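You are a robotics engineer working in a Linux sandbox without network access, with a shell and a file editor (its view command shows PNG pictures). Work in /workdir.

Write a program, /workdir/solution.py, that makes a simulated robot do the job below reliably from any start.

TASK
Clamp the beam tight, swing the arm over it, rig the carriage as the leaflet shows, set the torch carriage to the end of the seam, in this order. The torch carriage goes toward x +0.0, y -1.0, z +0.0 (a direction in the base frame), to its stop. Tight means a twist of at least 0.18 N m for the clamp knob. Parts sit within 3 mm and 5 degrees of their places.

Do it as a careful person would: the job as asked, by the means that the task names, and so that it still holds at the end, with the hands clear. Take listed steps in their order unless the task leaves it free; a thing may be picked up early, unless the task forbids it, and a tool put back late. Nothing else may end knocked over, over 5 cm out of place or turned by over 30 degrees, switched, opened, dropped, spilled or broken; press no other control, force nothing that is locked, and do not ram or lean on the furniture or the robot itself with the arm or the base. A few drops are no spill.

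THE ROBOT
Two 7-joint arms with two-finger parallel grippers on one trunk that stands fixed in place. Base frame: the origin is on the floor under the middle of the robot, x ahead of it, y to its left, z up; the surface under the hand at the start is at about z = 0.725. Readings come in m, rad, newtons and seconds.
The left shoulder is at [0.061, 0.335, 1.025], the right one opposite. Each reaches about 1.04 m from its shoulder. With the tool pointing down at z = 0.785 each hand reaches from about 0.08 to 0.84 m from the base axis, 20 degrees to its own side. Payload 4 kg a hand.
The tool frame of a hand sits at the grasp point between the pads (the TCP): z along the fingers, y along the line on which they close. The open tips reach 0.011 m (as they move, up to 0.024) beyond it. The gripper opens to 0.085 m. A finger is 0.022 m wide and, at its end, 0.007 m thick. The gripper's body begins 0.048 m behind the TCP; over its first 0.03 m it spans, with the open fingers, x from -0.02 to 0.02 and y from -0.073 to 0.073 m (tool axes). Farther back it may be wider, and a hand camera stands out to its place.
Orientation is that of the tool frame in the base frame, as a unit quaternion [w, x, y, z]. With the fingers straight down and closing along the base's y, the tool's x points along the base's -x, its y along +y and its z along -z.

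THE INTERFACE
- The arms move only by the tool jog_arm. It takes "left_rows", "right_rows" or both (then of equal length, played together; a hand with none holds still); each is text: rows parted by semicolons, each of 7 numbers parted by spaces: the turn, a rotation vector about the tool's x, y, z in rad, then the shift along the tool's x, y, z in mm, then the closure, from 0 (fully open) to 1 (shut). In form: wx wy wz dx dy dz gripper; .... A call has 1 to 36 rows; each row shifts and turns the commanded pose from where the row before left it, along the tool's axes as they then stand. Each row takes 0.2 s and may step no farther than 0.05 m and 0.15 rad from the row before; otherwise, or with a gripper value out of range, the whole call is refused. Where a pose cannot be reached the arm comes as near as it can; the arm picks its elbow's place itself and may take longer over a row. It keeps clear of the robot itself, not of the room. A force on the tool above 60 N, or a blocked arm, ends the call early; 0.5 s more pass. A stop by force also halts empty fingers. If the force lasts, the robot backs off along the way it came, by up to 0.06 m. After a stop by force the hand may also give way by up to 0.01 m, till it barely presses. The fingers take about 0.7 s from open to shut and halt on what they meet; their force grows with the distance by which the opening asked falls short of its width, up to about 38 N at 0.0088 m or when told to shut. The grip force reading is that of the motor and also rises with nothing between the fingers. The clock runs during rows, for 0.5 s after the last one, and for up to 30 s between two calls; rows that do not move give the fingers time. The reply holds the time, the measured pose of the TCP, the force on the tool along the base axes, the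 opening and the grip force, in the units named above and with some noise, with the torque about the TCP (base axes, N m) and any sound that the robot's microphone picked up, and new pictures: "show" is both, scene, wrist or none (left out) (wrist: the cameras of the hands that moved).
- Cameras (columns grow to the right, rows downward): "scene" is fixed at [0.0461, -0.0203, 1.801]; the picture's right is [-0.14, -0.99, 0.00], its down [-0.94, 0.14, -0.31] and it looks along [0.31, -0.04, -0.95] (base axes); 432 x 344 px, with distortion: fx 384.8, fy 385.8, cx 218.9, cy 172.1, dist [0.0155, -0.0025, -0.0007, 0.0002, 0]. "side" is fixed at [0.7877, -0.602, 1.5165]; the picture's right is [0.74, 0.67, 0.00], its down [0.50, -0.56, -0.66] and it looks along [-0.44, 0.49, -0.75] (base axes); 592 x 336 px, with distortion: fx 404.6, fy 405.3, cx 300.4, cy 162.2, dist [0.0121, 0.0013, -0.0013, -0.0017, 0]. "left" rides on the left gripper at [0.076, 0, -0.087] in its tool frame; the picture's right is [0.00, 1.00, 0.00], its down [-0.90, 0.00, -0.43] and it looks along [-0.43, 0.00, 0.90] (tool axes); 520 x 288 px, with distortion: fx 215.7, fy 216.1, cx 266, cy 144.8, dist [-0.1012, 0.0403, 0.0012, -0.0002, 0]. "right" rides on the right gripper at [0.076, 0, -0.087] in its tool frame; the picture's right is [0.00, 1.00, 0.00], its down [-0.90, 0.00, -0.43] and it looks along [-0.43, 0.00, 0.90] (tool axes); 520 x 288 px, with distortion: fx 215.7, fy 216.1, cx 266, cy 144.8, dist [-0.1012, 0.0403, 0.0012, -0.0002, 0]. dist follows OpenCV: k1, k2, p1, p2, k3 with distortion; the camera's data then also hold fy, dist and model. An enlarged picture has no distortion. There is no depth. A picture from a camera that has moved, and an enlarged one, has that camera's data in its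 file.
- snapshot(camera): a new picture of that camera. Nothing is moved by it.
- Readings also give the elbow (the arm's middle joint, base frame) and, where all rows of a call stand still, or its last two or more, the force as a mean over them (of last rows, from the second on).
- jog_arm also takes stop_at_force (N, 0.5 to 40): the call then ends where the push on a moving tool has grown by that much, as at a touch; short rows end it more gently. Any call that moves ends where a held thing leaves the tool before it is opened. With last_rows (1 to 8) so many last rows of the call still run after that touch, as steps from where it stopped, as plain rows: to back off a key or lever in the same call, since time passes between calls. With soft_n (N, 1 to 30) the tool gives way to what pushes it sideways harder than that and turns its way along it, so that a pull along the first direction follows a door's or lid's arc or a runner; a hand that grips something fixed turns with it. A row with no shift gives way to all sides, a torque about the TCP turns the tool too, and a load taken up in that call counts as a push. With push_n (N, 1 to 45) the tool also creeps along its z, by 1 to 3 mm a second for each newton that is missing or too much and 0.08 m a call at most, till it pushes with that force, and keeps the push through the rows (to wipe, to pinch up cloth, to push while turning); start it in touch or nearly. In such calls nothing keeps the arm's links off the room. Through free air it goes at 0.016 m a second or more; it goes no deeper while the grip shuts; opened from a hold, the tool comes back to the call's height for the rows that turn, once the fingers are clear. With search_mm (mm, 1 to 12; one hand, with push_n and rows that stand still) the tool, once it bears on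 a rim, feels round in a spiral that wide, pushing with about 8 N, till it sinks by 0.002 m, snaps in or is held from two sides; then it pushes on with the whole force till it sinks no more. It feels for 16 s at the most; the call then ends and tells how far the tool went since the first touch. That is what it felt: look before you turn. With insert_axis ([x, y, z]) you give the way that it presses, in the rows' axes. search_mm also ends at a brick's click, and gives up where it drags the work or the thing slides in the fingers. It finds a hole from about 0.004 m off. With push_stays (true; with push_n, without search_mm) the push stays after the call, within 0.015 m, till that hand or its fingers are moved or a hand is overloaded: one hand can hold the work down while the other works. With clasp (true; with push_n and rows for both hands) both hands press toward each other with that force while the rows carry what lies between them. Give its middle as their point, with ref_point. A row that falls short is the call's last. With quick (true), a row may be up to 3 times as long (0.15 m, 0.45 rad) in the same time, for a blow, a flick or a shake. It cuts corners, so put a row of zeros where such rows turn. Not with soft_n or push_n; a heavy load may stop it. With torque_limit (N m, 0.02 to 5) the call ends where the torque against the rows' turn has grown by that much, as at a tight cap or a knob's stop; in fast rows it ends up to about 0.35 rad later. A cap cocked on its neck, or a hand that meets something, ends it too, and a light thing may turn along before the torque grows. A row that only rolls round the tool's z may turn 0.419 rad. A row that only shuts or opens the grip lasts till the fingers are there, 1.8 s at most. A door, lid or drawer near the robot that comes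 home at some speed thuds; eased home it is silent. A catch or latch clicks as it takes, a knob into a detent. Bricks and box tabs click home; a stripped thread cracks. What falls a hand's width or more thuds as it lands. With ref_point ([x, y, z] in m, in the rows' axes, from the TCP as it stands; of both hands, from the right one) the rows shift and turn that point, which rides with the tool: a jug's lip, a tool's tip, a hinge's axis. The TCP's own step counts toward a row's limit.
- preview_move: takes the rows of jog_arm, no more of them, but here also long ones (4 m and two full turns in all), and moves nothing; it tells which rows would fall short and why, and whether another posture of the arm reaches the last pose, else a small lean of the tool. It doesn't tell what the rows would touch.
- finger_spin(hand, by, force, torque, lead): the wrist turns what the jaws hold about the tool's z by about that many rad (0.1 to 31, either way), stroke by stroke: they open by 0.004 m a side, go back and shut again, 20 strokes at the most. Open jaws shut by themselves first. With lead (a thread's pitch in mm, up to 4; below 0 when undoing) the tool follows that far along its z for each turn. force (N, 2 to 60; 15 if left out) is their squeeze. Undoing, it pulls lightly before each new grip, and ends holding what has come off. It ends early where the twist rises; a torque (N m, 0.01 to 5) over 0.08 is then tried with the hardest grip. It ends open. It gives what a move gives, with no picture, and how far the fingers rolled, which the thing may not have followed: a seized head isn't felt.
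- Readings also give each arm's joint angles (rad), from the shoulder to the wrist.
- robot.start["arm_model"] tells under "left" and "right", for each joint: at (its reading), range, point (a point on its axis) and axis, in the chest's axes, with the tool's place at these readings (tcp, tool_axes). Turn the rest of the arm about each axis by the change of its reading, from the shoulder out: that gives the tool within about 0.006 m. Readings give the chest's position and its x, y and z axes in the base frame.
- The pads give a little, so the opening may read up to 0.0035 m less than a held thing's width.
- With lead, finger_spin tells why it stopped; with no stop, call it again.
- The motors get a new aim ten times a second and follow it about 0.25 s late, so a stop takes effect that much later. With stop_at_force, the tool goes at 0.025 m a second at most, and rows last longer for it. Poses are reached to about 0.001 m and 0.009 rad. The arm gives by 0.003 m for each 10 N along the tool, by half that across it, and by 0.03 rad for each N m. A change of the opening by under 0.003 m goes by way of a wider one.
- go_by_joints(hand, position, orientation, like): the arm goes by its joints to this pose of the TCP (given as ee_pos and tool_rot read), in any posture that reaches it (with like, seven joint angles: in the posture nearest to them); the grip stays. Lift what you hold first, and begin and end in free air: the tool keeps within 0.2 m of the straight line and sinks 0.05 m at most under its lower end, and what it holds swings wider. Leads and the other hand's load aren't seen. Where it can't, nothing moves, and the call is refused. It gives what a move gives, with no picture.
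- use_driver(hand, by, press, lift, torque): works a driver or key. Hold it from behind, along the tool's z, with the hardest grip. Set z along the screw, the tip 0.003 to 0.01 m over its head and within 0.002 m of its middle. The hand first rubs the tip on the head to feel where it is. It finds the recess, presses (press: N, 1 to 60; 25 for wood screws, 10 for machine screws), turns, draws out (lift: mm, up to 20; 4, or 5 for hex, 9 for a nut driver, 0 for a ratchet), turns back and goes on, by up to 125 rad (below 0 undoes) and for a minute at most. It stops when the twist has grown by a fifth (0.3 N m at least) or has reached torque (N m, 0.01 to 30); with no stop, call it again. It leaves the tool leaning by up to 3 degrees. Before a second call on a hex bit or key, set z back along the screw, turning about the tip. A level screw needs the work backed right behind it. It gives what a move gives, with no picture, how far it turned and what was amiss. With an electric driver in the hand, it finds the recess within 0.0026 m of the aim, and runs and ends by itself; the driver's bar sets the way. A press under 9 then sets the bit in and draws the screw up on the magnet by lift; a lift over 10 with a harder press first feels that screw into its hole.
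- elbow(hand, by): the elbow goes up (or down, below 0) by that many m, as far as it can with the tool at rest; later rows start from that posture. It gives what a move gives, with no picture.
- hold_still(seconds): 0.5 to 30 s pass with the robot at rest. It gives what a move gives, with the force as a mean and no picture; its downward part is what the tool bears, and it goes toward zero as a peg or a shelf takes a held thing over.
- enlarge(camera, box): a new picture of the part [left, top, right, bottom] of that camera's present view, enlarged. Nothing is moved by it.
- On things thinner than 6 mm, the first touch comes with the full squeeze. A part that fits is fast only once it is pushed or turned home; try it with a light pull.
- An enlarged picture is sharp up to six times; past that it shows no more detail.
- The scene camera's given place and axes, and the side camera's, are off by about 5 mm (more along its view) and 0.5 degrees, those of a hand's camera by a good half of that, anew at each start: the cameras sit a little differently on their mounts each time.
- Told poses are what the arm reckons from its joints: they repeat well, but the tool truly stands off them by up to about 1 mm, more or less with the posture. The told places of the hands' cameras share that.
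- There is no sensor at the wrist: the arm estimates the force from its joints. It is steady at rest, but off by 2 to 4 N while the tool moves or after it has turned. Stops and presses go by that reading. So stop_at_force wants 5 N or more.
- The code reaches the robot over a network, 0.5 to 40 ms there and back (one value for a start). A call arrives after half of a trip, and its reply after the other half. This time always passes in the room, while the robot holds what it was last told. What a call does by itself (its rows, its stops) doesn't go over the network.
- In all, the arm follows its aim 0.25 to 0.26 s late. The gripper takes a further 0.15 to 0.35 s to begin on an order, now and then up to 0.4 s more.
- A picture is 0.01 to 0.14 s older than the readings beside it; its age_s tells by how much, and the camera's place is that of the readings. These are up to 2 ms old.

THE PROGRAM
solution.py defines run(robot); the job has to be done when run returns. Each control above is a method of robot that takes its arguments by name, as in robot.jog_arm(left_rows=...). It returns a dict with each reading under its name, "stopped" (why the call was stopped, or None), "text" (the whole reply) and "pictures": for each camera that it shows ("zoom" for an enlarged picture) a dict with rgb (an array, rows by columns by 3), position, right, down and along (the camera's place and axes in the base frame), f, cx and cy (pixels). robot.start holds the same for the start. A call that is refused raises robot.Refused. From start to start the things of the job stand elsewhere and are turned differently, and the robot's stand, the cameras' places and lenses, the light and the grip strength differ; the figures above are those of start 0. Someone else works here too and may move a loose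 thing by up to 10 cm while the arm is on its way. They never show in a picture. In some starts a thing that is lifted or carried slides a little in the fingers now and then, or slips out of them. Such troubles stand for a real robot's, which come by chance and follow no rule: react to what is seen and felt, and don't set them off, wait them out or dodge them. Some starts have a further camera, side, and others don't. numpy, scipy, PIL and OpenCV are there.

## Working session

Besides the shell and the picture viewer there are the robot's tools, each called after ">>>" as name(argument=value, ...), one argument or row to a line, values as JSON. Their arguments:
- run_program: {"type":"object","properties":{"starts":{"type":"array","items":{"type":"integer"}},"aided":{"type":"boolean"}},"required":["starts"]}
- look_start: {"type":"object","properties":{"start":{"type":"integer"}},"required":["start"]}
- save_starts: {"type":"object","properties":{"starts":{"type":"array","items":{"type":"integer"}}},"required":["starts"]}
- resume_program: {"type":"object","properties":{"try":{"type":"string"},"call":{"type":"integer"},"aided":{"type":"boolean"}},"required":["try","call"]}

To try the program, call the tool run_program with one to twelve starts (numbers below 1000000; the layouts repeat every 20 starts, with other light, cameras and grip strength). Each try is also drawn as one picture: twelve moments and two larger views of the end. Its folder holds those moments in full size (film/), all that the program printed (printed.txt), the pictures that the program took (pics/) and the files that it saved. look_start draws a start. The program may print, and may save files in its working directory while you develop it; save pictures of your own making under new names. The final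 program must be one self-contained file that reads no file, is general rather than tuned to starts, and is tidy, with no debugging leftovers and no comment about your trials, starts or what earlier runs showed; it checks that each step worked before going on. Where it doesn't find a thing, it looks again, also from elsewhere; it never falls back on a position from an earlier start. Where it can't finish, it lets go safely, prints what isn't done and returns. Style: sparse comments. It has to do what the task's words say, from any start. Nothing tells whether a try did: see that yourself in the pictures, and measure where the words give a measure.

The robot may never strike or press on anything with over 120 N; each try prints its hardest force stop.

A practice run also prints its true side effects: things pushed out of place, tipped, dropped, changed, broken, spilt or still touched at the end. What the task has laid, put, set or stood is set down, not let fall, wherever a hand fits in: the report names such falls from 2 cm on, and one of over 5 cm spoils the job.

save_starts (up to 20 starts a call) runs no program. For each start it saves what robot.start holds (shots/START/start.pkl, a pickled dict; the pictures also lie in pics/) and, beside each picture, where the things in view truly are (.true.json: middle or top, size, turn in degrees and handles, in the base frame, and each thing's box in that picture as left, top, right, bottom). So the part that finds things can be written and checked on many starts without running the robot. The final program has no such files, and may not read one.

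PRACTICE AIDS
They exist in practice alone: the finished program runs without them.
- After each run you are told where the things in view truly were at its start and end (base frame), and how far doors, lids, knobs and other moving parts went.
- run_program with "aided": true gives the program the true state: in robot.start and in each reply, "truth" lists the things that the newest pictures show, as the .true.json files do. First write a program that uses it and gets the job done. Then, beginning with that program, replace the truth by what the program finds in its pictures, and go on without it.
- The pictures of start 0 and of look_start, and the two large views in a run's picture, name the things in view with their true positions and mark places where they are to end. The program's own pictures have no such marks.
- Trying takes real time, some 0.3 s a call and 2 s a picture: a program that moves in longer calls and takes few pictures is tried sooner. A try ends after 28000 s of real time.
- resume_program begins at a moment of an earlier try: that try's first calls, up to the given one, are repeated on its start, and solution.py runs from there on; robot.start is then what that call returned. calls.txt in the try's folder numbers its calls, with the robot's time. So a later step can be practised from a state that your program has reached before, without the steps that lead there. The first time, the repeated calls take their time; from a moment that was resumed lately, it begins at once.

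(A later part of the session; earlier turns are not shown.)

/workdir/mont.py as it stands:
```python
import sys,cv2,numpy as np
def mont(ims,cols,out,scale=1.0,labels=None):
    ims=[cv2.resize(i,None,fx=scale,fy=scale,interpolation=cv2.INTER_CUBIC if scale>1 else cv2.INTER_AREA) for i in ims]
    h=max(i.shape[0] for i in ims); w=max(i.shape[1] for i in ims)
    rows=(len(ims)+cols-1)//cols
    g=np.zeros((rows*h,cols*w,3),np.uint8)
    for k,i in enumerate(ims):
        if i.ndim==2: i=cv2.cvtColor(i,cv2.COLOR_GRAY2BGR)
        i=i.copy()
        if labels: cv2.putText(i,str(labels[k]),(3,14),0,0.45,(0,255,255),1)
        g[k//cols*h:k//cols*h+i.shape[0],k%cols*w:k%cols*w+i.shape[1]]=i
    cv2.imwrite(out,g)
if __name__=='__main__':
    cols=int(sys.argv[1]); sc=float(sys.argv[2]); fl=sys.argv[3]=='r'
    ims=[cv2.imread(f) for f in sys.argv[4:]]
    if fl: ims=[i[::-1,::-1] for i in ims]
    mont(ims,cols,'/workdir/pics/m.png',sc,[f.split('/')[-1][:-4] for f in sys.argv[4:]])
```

```bash
cd /workdir && cat dev.py sv.py lg.sh t11.py t13.py && ls runs runs/015_start106 && cat runs/015_start106/printed.txt | head -50
```

```text
import os; os.environ['OMP_NUM_THREADS']=os.environ['OPENBLAS_NUM_THREADS']='1'
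import numpy as np, cv2, glob, time, pickle, sys
np.set_printoptions(suppress=True,linewidth=220,precision=2)
for f in sorted(glob.glob('/workdir/src/[a-y]_*.py')): exec(compile(open(f).read(),f,'exec'))
from mont import mont
G=globals()
@lru_cache(4)
def raw(run): return pickle.load(open(glob.glob(f'/workdir/runs/{run}/views.pkl')[-1],'rb'))
def view(run,k):
    d=raw(run)[k]; p=dict(d['p']); p['rgb']=cv2.imdecode(p['rgb'],1)[:,:,::-1]
    v=View(p,[Body(fingers(round(d['w'])),d['rider'])]); v.pose=d['pose']; v.d=d; v.raw=p['rgb']
    if d['tc'] is not None: v.balance(d['tc'])
    v.B=[Body(G[n],P) for n,P in d['bodies']]
    return v
def overlay(v,items,scale=2,crop=None,bodies=()):
    im=cv2.resize(np.ascontiguousarray(v.raw[:,:,::-1]),None,fx=scale,fy=scale,interpolation=cv2.INTER_CUBIC)
    im=(255*(im/255)**G.get('GAMMA',0.75)).astype(np.uint8)
    for sh,T in items:
        P=carry(T,sh.outline(local(T,v.eye))[0]); P=P[v.sees(P,bodies)]
        for u in (v.project(P)+.5)*scale-.5: cv2.circle(im,tuple(np.rint(u*8).astype(int)),6,(0,255,0),-1,cv2.LINE_AA,3)
    if crop:
        c=(v.project(items[0][1][:3,3])+.5)*scale-.5
        im=cv2.getRectSubPix(im,(crop,crop),(float(round(c[0])),float(round(c[1]))))
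    return im
from dev import *
run=sys.argv[1]; sc=float(sys.argv[2]); ks=list(map(int,sys.argv[3:])); ims=[]
for k in ks:
    v=view(run,k); it=[(b.shape,b.pose) for b in v.B[4:] if b.shape is not LEAFLET]
    ims.append(overlay(v,it,sc))
mont(ims,int(1600/520/sc),'pics/m.png',1,ks)
#!/bin/bash
# usage: lg.sh RUN from to
awk -v a=$2 -v b=$3 '{ if ($1 ~ /^[0-9]+$/) n=$1; if (n>=a && n<=b) print }' /workdir/runs/$1/log.txt | sed -e 's/  */ /g; s/\[ /[/g' -e "${Q:-s/ q \[[^]]*\]//}" | cut -c1-${W:-200}
# offline planner test on true layouts
from dev import *
from truths import truth
from data import load
import sys
D=load()
SH={'short tacked beam':(BEAM,0,0),'clamp strap':(STRAP,0,90),'clamp knob':(KNOB,0,0),'brake disc':(DISC,0,0),'mini wire spool':(SPOOL,0,0),'spool cap':(CAP,0,0),'push handle':(HANDLE,7.5,0),'machine torch':(TORCH,40,0),'torch block':(BLOCK,46.5,0)}
def tpose(t):
    sh,dz,dy=SH[t['name']]
    return frame([t['centre'][0]*1000,t['centre'][1]*1000,np.mean(t['foot_top_z'])*1000+dz],turn(np.radians(t['yaw']+dy)*Z))
class R: pass
def mkjob(s):
    r=R(); r.start=pickle.load(open(f'shots/{s}/start.pkl','rb')); j=Job(r)
    T=truth(s)+([t for t in D[s][1] if 'leaflet' in t['name']] if s in D else [])
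    O=(np.array([t for t in T if t['name']=='torch carriage'][0]['centre'])-[.061,.125,.042])*1000
    for a in j.arms: a.base=frame(-O)
    for sh in {v[0] for v in SH.values()}:
        P=sorted([shifted(tpose(t),-O) for t in T if t['name'] in SH and SH[t['name']][0] is sh],key=lambda p:p[1,3])
        for b,p in zip(sorted([b for b in j.parts+[j.block] if b.shape is sh],key=lambda b:getattr(b,'seat',frame())[1,3]),P): b.pose=p; b.known=True
    for t in T:
        if 'leaflet' in t['name']: j.leaflet.pose=frame(np.array(t['centre'])*1000-O,turn(np.radians(t['yaw']+90)*Z))@turned(-LEAFLET_SLOPE*Y)@frame((-162,0,0))
    return j
def pp(T): return '%d/%d'%(np.degrees(yaw_of(T)),round(np.degrees(angle(T[:3,2],-Z))))
if __name__=='__main__':
  for s in map(int,sys.argv[1:]):
    j=mkjob(s); o=[]; t0=time.time()
    for p in (j.beam,*j.straps,*j.knobs,j.disc,j.spool,j.cap,j.handle,j.torch):
        if p is j.disc: j.swing_arm.pose=j.swing_arm.pose@turned(-np.pi/2*Z)
        t=time.time()
        try:
            pl,_=j.plan(p)
            if pl.cost>7 or (pl.goal@pl.grasp)[2,2]>-0.999 or s==0: o.append('%s %s c%.1f %s>%s d%.0f,%.1f %.0fs'%(p.name.split()[-1],pl.arm.side[0],pl.cost,pp(pl.start@pl.grasp),pp(pl.goal@pl.grasp),inverse(pl.grasp)[0,3],tip(pl.width)-inverse(pl.grasp)[2,3],time.time()-t))
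        except Trouble as e: o.append(p.name+' NONE')
        p.pose=p.goal
        if p in j.knobs:
            p.pose=raised(p.goal,7); pl=plan_hold(j.arms,p,j.bodies(p),along_axis=True); p.pose=p.goal
            if not pl or pl.cost>4: o.append('spin %s'%(pl and (pl.arm.side,round(pl.cost,1)),))
    pl=plan_hold(j.arms,j.handle,j.bodies(j.handle),shift=-220*Y)
    print(s,'%.0fs'%(time.time()-t0),' | '.join(o),'| slide',pl and (pl.arm.side[0]+' '+pp(pl.start@pl.grasp)),flush=True)
from dev import *
r='017_start106'; ims=[]; n=len(raw(r)); k0=n-24
RING=Shape(rod(33,-8,8,PALE),bore(21,-8,8,PALE))
for i,(sh,c) in enumerate(((DISC,(-34,426)),(KNOB,(-95,355)),(STRAP,(-75,291)),(CAP,(90,294)),(SPOOL,(162,349)),(RING,None),(HANDLE,(4,-344)),(TORCH,(-5,-279)))):
    V=[view(r,k0+3*i+k) for k in range(3)]
    P=frame((61,0,137)) if c is None else min([b.pose for b in V[0].B if b.shape is sh],key=lambda p:norm(p[:2,3]-c))
    B=[b for b in V[0].B if b.shape in(BLOCK,)]
    P,s=fit(sh,P,V,(10,10,1,0,0,0.1),B,(6,3,1.5)); Q,s2=fit(sh,P,V[:2],FREE,B,(3,2)); print(P[:3,3],round(s,2),(Q-P)[:3,3],Q[:2,2]*57)
    if len(sys.argv)<2 or str(i) in sys.argv[1]:
      for v in V[1:]: ims.append(overlay(v,[(sh,P)],1.5 if sh in(STRAP,SPOOL) else 1.8 if sh in (HANDLE,TORCH) else 2.3 if sh is DISC else 2.8,400,B))
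mont(ims,4,'pics/m.png')
runs:
002_start1
003_start6
004_start6
005_start6
006_start6
007_start26
009_start26
010_start26
011_start26
012_start26
013_start0
013_start1
013_start2
013_start4
013_start8
013_start9
014_start10
014_start11
014_start12
014_start13
014_start14
014_start16
014_start17
014_start18
014_start19
014_start3
014_start5
014_start7
015_start106
015_start107
016_start106
017_start106

runs/015_start106:
calls.txt
film
film.png
log.txt
pics
printed.txt
solution.py
views.pkl
Stopped because it found no way there; nothing moved. Not done: fit and tighten the clamp knob; fit and tighten the clamp knob; swing the arm over the beam; fit the brake disc; fit the wire spool; fit the spool cap; fit the push handle; fit the torch; run the carriage to the end of the seam.
t=340 real=377 cpu=35 247 TROUBLE the clamp knob is not where it was | PREVIEW can_follow/travel/go fall short: row 19, 20, 21, 22, 23, 24, 25 (row 19: the arm would meet the robot's body; short by 0.031 m and 0.035 rad; another posture of the arm reaches the last pose) | PREVIEW can_follow/travel/go row 27, 28, 29, 30, 31, 32, 33, 34, 35, 36 (row 27: the arm would meet the robot's body; short by 0.016 m and 0.122 rad; another posture of the arm reaches the last pose) | PREVIEW can_follow/travel/go 28, 29, 30, 31, 32, 33, 34, 35, 36 (row 25: joint 6, 7 at its end (1 is at the shoulder); short by 0.011 m and 0.14 ra
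```

View /workdir/start0/pics/000_side.png

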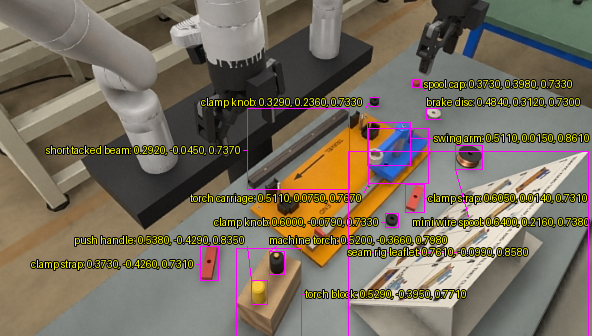

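```bash
cd /workdir && W=170 ./lg.sh 015_start107 95 200
```

```text
 95 108.8 r travel/go/go_to_see [-37.6 -336.3 188.8] y90 l29 e[-0.8 -0.6 -0.3] r[2 0 -6] F [0.2 1.1 0.5] w85.2 {"right joints allow a turn about the tool's z of": [3.316,
 96 110.2 r travel/go/go_to_see [-36.7 -335.7 179.2] y90 l29 e[0.1 0.0 -0.1] r[-1 1 3] F [0.1 0.5 0.6] w85.2 {"right joints allow a turn about the tool's z of": [3.316, -
 97 view 22 calibrate/explore
 99 113.6 r travel/go/go_to_see [-2.5 89.5 185.1] y105 l28 e[0.7 0.9 -1.9] r[-5 0 -2] F [0.2 0.5 -0.6] w85.2 {"right joints allow a turn about the tool's z of": [1.92, -5
 100 114.9 r travel/go/go_to_see [-3.3 87.8 187.5] y105 l28 e[-0.2 -0.8 0.5] r[-2 -2 -4] F [0.5 1.6 -1.3] w85.2 {"right joints allow a turn about the tool's z of": [1.92,
 101 view 23 calibrate/explore
CAL right mount [-0.2 -0.9 0.1] [-1.0 -0.9 6.9] O [400.5 -50.9 725.3] yaw -0.6 cam [76.3 -0.1 -86.6] off [0.6 -0.8 0.5] 2s
NOTE find_tall_things/explore q0.46 True [265.8 50.1 0.0] z[-46.8 3.2 32.9] x-3.9 d[-1.6 -0.2 0.0]
NOTE find_block/find_tall_things/explore q0.56 True [7.6 -360.5 93.0] z[0.0 0.0 57.3] x66.6 d[-1.6 1.3 0.0]
NOTE find_block/find_tall_things/explore push handle q0.64 True [-6.1 -392.7 118.0] z[0.0 0.0 57.3] x-113.4 d[-0.9 1.1 0.0]
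NOTE find_block/find_tall_things/explore torch q0.43 True [19.1 -333.2 113.0] z[0.0 0.0 57.3] x-113.4 d[-1.2 1.4 0.0]
NOTE explore beam q0.59 True [-172.2 20.0 12.5] z[0.0 0.0 57.3] x97.4 
NOTE explore wire spool q0.58 True [153.7 317.9 13.0] z[0.0 0.0 57.3] x172.5 
NOTE explore clamp strap q0.85 True [55.9 352.7 6.0] z[0.0 0.0 57.3] x-172.3 
NOTE explore clamp strap q0.83 True [190.4 -88.2 6.0] z[0.0 0.0 57.3] x134.8 
NOTE explore brake disc q0.76 True [-13.2 444.9 5.0] z[0.0 0.0 57.3] x112.1 
NOTE explore clamp knob q0.72 True [-54.5 297.3 8.5] z[0.0 0.0 57.3] x151.8 
NOTE explore clamp knob q0.64 True [193.6 -313.9 8.5] z[0.0 0.0 57.3] x104.2 
NOTE explore spool cap q0.69 True [108.3 462.2 8.0] z[0.0 0.0 57.3] x105.3 
PLAN beam right cost 1.4 seat True grasp [-0.0 0.0 14.6] pick [-172.2 20.0 27.1] y-83 l0 put [-49.0 0.0 49.1] y-90 l0 0.7s
 103 130.5 r travel/go/go_to_see [-172.1 23.0 246.4] y-82 l0 e[0.5 -0.7 0.3] r[3 0 1] F [1.4 1.2 -0.1] w85.2 {"right joints allow a turn about the tool's z of": [3.665, -
 104 131.9 r travel/go/go_to_see [-172.3 24.6 246.3] y-82 l0 e[0.3 0.9 0.2] r[3 0 3] F [1.2 0.1 0.2] w85.2 {"right joints allow a turn about the tool's z of": [3.665, -3.
 105 view 24 approach/fit_part
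NOTE refresh/approach/fit_part clamp knob q0.00 False None 
 107 134.1 r travel/go/go_to_see [-188.5 144.7 136.1] y-82 l0 e[-0.1 -0.6 -0.4] r[3 0 4] F [-0.6 -0.6 -0.5] w85.2 {"right joints allow a turn about the tool's z of": [4.0
 108 135.6 r travel/go/go_to_see [-188.6 145.0 114.1] y-83 l0 e[-0.2 -0.3 -0.5] r[-2 7 -7] F [-0.5 0.3 0.7] w85.2 {"right joints allow a turn about the tool's z of": [4.0
 109 view 25 close_views/approach/fit_part
 111 138.7 r travel/go/go_to_see [-95.2 -196.4 115.5] y-82 l0 e[0.3 -0.5 0.9] r[3 -3 4] F [-1.8 1.8 -0.5] w85.2 {"right joints allow a turn about the tool's z of": [6.109
 112 140.1 r travel/go/go_to_see [-94.8 -194.7 114.5] y-83 l0 e[0.7 1.2 -0.1] r[-1 -4 -3] F [-1.5 0.8 0.3] w85.2 {"right joints allow a turn about the tool's z of": [6.10
 113 view 26 close_views/approach/fit_part
 115 143.4 r travel/go/approach [-173.3 19.3 90.0] y-82 l0 e[-1.1 -0.7 -1.1] r[-7 -2 4] F [1.2 -1.0 -0.1] w38.9 {"right joints allow a turn about the tool's z of": [4.538
 116 144.8 r travel/go/approach [-171.4 19.8 87.5] y-83 l0 e[0.8 -0.2 0.3] r[1 2 -4] F [0.1 -0.7 0.8] w38.9 {"right joints allow a turn about the tool's z of": [4.538, -3
 117 view 27 approach/fit_part
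NOTE examine/approach/fit_part beam q0.55 True [-172.2 20.0 11.9] z[1.8 -0.2 57.3] x-82.6 d[0.0 -0.0 -0.6]
 118 146.4 r reach_in/take/fit_part [-171.6 19.8 61.5] y-83 l2 e[-1.0 0.0 -0.1] r[-1 -4 -4] F [-0.4 -0.5 1.9] w38.9 {"right joints allow a turn about the tool's z of": [4
 119 147.6 r reach_in/take/fit_part [-170.5 20.1 50.3] y-82 l2 e[0.5 0.3 -0.3] r[0 6 4] F [-0.2 -0.3 0.9] w38.9 {"right joints allow a turn about the tool's z of": [4.712
 120 149.3 r reach_in/take/fit_part [-171.8 19.7 26.1] y-82 l2 e[-0.1 -0.2 -0.5] r[4 2 2] F [0.2 1.2 1.2] w38.9 {"right joints allow a turn about the tool's z of": [4.712
 121 150.6 r grip/take/fit_part [-171.4 19.9 26.5] y-82 l2 e[0.4 0.2 0.4] r[0 -3 0] F [0.2 1.3 0.7] w24.8 {"right joints allow a turn about the tool's z of": [4.712, -3.6
 122 151.9 r take/fit_part [-168.9 19.7 43.5] y-82 l2 e[0.7 0.3 0.4] r[0 3 0] F [-0.7 0.3 -5.8] w24.8 {"right joints allow a turn about the tool's z of": [4.712, -3.665]}
 124 155.0 r travel/go/insert [-50.5 -0.6 115.3] y-90 l0 e[-1.5 -0.5 0.3] r[-1 -6 -3] F [0.1 2.1 -6.8] w24.8 {"right joints allow a turn about the tool's z of": [4.887, -
 125 156.5 r travel/go/insert [-48.8 0.2 83.9] y-90 l0 e[0.2 0.3 -0.2] r[3 -1 2] F [0.1 2.2 -6.9] w24.8 {"right joints allow a turn about the tool's z of": [4.887, -3.316
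 126 view 28 check_hold/lower/insert
HOLD beam view 28 sup 0.60 d [-0.2 0.4 -0.9] deg [0.1 -1.2 0.1] foot [-0.2 0.7 2.9]
 127 157.7 r lower/insert/fit_part [-49.4 0.4 76.3] y-90 l1 e[-0.0 0.6 0.1] r[-7 0 0] F [0.2 1.9 -5.7] w24.8 {"right joints allow a turn about the tool's z of": [4.887, -
 128 158.8 r lower/insert/fit_part [-49.3 -0.8 72.5] y-90 l1 e[0.1 -0.6 0.3] r[0 4 0] F [0.7 2.4 -6.1] w24.8 {"right joints allow a turn about the tool's z of": [4.887, -
 129 159.8 r lower/insert/fit_part [-49.6 -0.4 68.2] y-90 l2 e[-0.2 -0.2 -0.5] r[7 0 0] F [1.2 1.4 -6.3] w24.8 {"right joints allow a turn about the tool's z of": [4.887,
 130 162.4 r feel/sink/lower [-49.3 -1.1 48.3] y-90 l1 e[0.3 -0.7 6.1] r[-10 -1 -3] F [0.4 -0.6 -4.7] w24.8 {'stopped': "stopped in row 11 (right hand): TOUCH; the comman
 131 163.6 r grip/release/fit_part [-49.1 -0.8 48.4] y-90 l2 e[0.2 0.3 0.1] r[6 -6 0] F [-0.1 -0.4 -0.2] w38.9 {"right joints allow a turn about the tool's z of": [4.887,
 132 165.5 r release/fit_part [-49.9 -2.3 108.3] y-90 l2 e[-0.3 0.2 -0.1] r[0 0 0] F [-0.7 -0.8 -0.1] w38.9 {"right joints allow a turn about the tool's z of": [5.061, -3
 133 view 29 fit_part
 135 167.3 r travel/go/go_to_see [-49.2 122.6 134.2] y-90 l2 e[-0.0 0.1 -0.4] r[-1 1 0] F [-0.7 -2.1 0.2] w38.4 {"right joints allow a turn about the tool's z of": [4.538
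 136 168.6 r travel/go/go_to_see [-49.1 122.2 135.7] y-90 l2 e[0.1 -0.3 1.1] r[0 0 0] F [-0.4 -1.7 -0.2] w38.9 {"right joints allow a turn about the tool's z of": [4.538,
 137 view 30 close_views/fit_part
 139 171.7 r travel/go/go_to_see [-50.5 -237.5 133.4] y-90 l2 e[-0.3 -0.0 -2.2] r[7 4 0] F [-2.4 -0.3 0.1] w38.9 {"right joints allow a turn about the tool's z of": [6.10
 140 173.1 r travel/go/go_to_see [-49.2 -237.4 135.6] y-90 l2 e[1.0 0.1 -0.0] r[-3 0 1] F [-2.5 -0.3 -0.6] w38.9 {"right joints allow a turn about the tool's z of": [6.10
 141 view 31 close_views/fit_part
NOTE examine/fit_part beam q0.66 True [-48.4 -1.1 33.2] z[-0.5 0.5 57.3] x-90.0 d[0.5 -0.2 -1.3]
PLAN beam right cost 1.3 seat True grasp [-0.0 0.0 13.1] pick [-48.5 -1.0 46.4] y-90 l1 put [-49.0 0.0 47.6] y-90 l0 1.0s
 143 176.7 r travel/go/go_to_see [-51.0 5.3 266.7] y-90 l1 e[-0.6 0.6 -0.1] r[2 2 4] F [-1.5 -3.2 0.5] w85.2 {"right joints allow a turn about the tool's z of": [3.84, -3
 144 178.0 r travel/go/go_to_see [-50.4 4.3 266.7] y-90 l1 e[0.0 -0.4 -0.1] r[-3 -5 -4] F [-1.4 -1.6 0.4] w85.2 {"right joints allow a turn about the tool's z of": [3.84,
 145 view 32 approach/fit_part
NOTE refresh/approach/fit_part clamp knob q0.00 False None 
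 147 179.9 r travel/go/go_to_see [-49.5 126.6 170.9] y-90 l1 e[-0.2 0.5 -0.1] r[-5 6 2] F [-1.0 -1.3 1.0] w85.2 {"right joints allow a turn about the tool's z of": [4.538
 148 181.4 r travel/go/go_to_see [-49.6 126.0 147.4] y-90 l1 e[-0.3 -0.1 0.3] r[4 -4 2] F [-1.2 -1.1 1.6] w85.2 {"right joints allow a turn about the tool's z of": [4.538
 149 view 33 close_views/approach/fit_part
 151 184.5 r travel/go/go_to_see [-50.5 -233.6 138.0] y-90 l1 e[-1.4 0.3 -0.3] r[7 -4 2] F [-1.7 -0.5 0.1] w85.2 {"right joints allow a turn about the tool's z of": [6.10
 152 185.8 r travel/go/go_to_see [-48.5 -234.1 137.5] y-90 l1 e[0.6 -0.2 0.1] r[0 3 2] F [-2.3 -1.3 -0.2] w85.2 {"right joints allow a turn about the tool's z of": [6.109
 153 view 34 close_views/approach/fit_part
 155 188.7 r travel/go/approach [-47.5 0.4 144.5] y-90 l1 e[1.5 0.9 -1.4] r[-3 3 -7] F [-1.5 -2.3 -0.4] w38.9 {"right joints allow a turn about the tool's z of": [4.887, 
 156 190.4 r travel/go/approach [-48.9 -1.8 105.6] y-90 l1 e[0.1 -1.3 -0.8] r[0 -2 3] F [-0.5 -2.3 0.8] w38.9 {"right joints allow a turn about the tool's z of": [4.887, 
 157 view 35 approach/fit_part
NOTE examine/approach/fit_part beam q0.66 True [-48.6 -1.0 33.9] z[-0.5 0.5 57.3] x-90.1 d[-0.1 0.1 0.7]
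 158 191.9 r reach_in/take/fit_part [-49.2 -0.1 82.3] y-90 l1 e[-0.2 0.5 0.2] r[-3 1 -3] F [-1.8 -0.5 1.8] w38.9 {"right joints allow a turn about the tool's z of": [4.88
 159 193.0 r reach_in/take/fit_part [-49.0 -0.4 71.5] y-90 l1 e[-0.1 0.3 0.4] r[-3 1 -3] F [-1.7 -1.2 1.6] w38.9 {"right joints allow a turn about the tool's z of": [4.88
 160 194.9 r reach_in/take/fit_part [-48.8 -1.2 46.9] y-90 l1 e[-0.1 -0.3 -0.2] r[2 -5 0] F [1.0 0.2 0.3] w38.9 {"right joints allow a turn about the tool's z of": [4.887
 161 196.2 r grip/take/fit_part [-48.5 -0.7 47.1] y-90 l1 e[0.3 0.5 0.2] r[0 3 0] F [-1.5 0.1 0.0] w24.8 {"right joints allow a turn about the tool's z of": [4.887, -3.31
 162 197.8 r take/fit_part [-49.0 -0.5 77.9] y-90 l1 e[0.2 -0.1 -0.5] r[0 -3 0] F [-0.3 -1.2 -6.5] w24.8 {"right joints allow a turn about the tool's z of": [4.887, -3.31
 164 198.8 r travel/go/insert [-48.6 0.5 83.0] y-90 l0 e[0.4 0.4 0.3] r[-1 4 -1] F [-0.2 -1.3 -5.1] w24.8 {"right joints allow a turn about the tool's z of": [4.887, -3.3
 165 200.1 r travel/go/insert [-49.1 -0.4 82.9] y-90 l0 e[-0.1 -0.5 0.2] r[5 -4 -1] F [-0.1 -0.5 -5.0] w24.8 {"right joints allow a turn about the tool's z of": [4.887, -
 166 view 36 check_hold/lower/insert
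HOLD beam view 36 sup 0.59 d [0.2 0.5 -0.7] deg [0.1 -0.1 0.1] foot [0.2 1.0 -0.5]
 167 201.3 r lower/insert/fit_part [-49.1 0.7 75.1] y-90 l0 e[-0.1 0.6 -0.6] r[-1 4 8] F [0.5 -0.5 -4.1] w24.8 {"right joints allow a turn about the tool's z of": [4.887,
 168 202.2 r lower/insert/fit_part [-49.6 0.1 72.0] y-90 l0 e[-0.6 -0.0 0.3] r[-1 4 -1] F [0.5 0.4 -3.8] w24.8 {"right joints allow a turn about the tool's z of": [4.887,
 169 203.1 r lower/insert/fit_part [-48.5 -0.7 68.3] y-90 l0 e[0.5 -0.8 0.1] r[-2 -8 -1] F [-0.4 0.7 -4.0] w24.8 {"right joints allow a turn about the tool's z of": [4.88
 170 206.0 r feel/sink/lower [-48.6 -0.5 47.3] y-90 l1 e[-0.1 0.2 5.6] r[-3 0 0] F [1.4 -0.7 -5.1] w24.8 {'stopped': "stopped in row 11 (right hand): TOUCH; the commanded
 171 207.1 r grip/release/fit_part [-48.4 -0.4 47.2] y-90 l1 e[0.2 0.1 -0.1] r[0 0 0] F [1.0 -1.2 -1.9] w38.9 {"right joints allow a turn about the tool's z of": [4.887, 
 172 209.0 r release/fit_part [-48.7 -0.3 107.6] y-90 l1 e[0.2 -0.1 0.4] r[0 0 0] F [0.5 0.3 -3.5] w38.9 {"right joints allow a turn about the tool's z of": [4.887, -3.31
 173 view 37 fit_part
 175 210.7 r travel/go/go_to_see [-49.0 125.6 135.1] y-90 l0 e[0.2 -0.3 -0.3] r[-1 1 0] F [1.2 -1.6 -2.5] w38.9 {"right joints allow a turn about the tool's z of": [4.538
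 176 212.0 r travel/go/go_to_see [-48.8 125.6 135.5] y-90 l1 e[0.4 -0.3 0.1] r[0 0 0] F [1.0 -1.1 -2.3] w38.9 {"right joints allow a turn about the tool's z of": [4.538, 
 177 view 38 close_views/fit_part
 179 215.2 r travel/go/go_to_see [-51.2 -234.0 134.8] y-90 l0 e[-1.7 0.1 -2.5] r[9 6 -3] F [-0.2 0.5 -3.0] w38.9 {"right joints allow a turn about the tool's z of": [6.10
 180 216.5 r travel/go/go_to_see [-48.4 -234.0 138.0] y-90 l1 e[1.1 0.1 0.7] r[0 -3 -1] F [-0.9 1.0 -4.2] w38.9 {"right joints allow a turn about the tool's z of": [6.109
 181 view 39 close_views/fit_part
NOTE examine/fit_part beam q0.66 True [-47.8 -0.6 33.9] z[-0.1 0.5 57.3] x-90.0 d[0.7 0.1 -0.2]
DONE fit_part beam
PLAN clamp strap right cost 5.1 seat True grasp [0.0 0.0 20.8] pick [190.4 -88.2 26.8] y135 l0 put [-80.0 -160.0 73.8] y-180 l0 0.7s
 183 221.6 r travel/go/go_to_see [192.1 -89.6 239.6] y135 l0 e[-0.9 1.3 0.0] r[-3 3 2] F [0.5 -1.4 -4.4] w84.8 {"right joints allow a turn about the tool's z of": [2.443,
 184 222.9 r travel/go/go_to_see [193.3 -91.5 240.0] y135 l0 e[0.3 -0.6 0.4] r[4 -6 2] F [0.3 -0.6 -4.3] w84.8 {"right joints allow a turn about the tool's z of": [2.443,
 185 view 40 approach/fit_part
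NOTE refresh/approach/fit_part clamp knob q0.00 False None 
 187 224.7 r travel/go/go_to_see [152.9 -50.2 134.2] y135 l0 e[0.4 0.0 -0.3] r[-1 -2 4] F [1.7 -1.3 -2.1] w84.8 {"right joints allow a turn about the tool's z of": [2.443
 188 226.3 r travel/go/go_to_see [152.4 -50.2 107.6] y135 l0 e[-0.1 0.0 -0.5] r[0 0 -4] F [-0.7 -0.4 -0.8] w84.8 {"right joints allow a turn about the tool's z of": [2.61
 189 view 41 close_views/approach/fit_part
 191 228.3 r travel/go/approach [190.4 -87.8 97.4] y135 l0 e[0.0 0.4 0.2] r[1 2 -4] F [1.2 -0.4 -2.1] w36.4 {"right joints allow a turn about the tool's z of": [2.618, -4
 192 229.6 r travel/go/approach [189.9 -89.1 86.9] y135 l0 e[-0.5 -0.9 0.1] r[0 0 4] F [1.7 -1.3 -0.5] w36.4 {"right joints allow a turn about the tool's z of": [2.618, -
 193 view 42 approach/fit_part
NOTE examine/approach/fit_part clamp strap q0.84 True [190.1 -88.4 6.0] z[0.1 -0.5 -57.3] x-45.1 d[-0.3 -0.2 -0.0]
 194 231.2 r reach_in/take/fit_part [190.2 -88.4 61.4] y135 l0 e[0.2 -0.6 -0.4] r[4 -2 3] F [1.0 -0.1 -1.4] w36.4 {"right joints allow a turn about the tool's z of": [2.6
 195 232.3 r reach_in/take/fit_part [189.7 -88.1 50.7] y135 l1 e[-0.3 -0.2 -0.1] r[-4 6 3] F [0.5 0.0 -0.4] w36.4 {"right joints allow a turn about the tool's z of": [2.6
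 196 234.0 r reach_in/take/fit_part [190.1 -87.7 26.7] y135 l0 e[0.0 0.5 -0.1] r[2 -1 -6] F [-1.3 0.3 -0.3] w36.4 {"right joints allow a turn about the tool's z of": [2.6
 197 235.4 r grip/take/fit_part [190.5 -87.4 26.6] y135 l0 e[0.4 0.3 -0.1] r[0 0 0] F [-1.3 0.5 -1.2] w22.1 {"right joints allow a turn about the tool's z of": [2.618, -4
 198 236.5 r take/fit_part [189.8 -86.6 38.0] y135 l0 e[-0.5 0.3 0.2] r[0 0 0] F [-0.4 -0.6 -4.6] w22.1 {"right joints allow a turn about the tool's z of": [2.618, -4.887
 200 241.5 r travel/go/insert [-80.3 -159.1 115.7] y180 l0 e[-0.1 0.9 0.1] r[-2 0 -1] F [0.4 -0.2 -3.6] w22.1 {"right joints allow a turn about the tool's z of": [4.189, 
```

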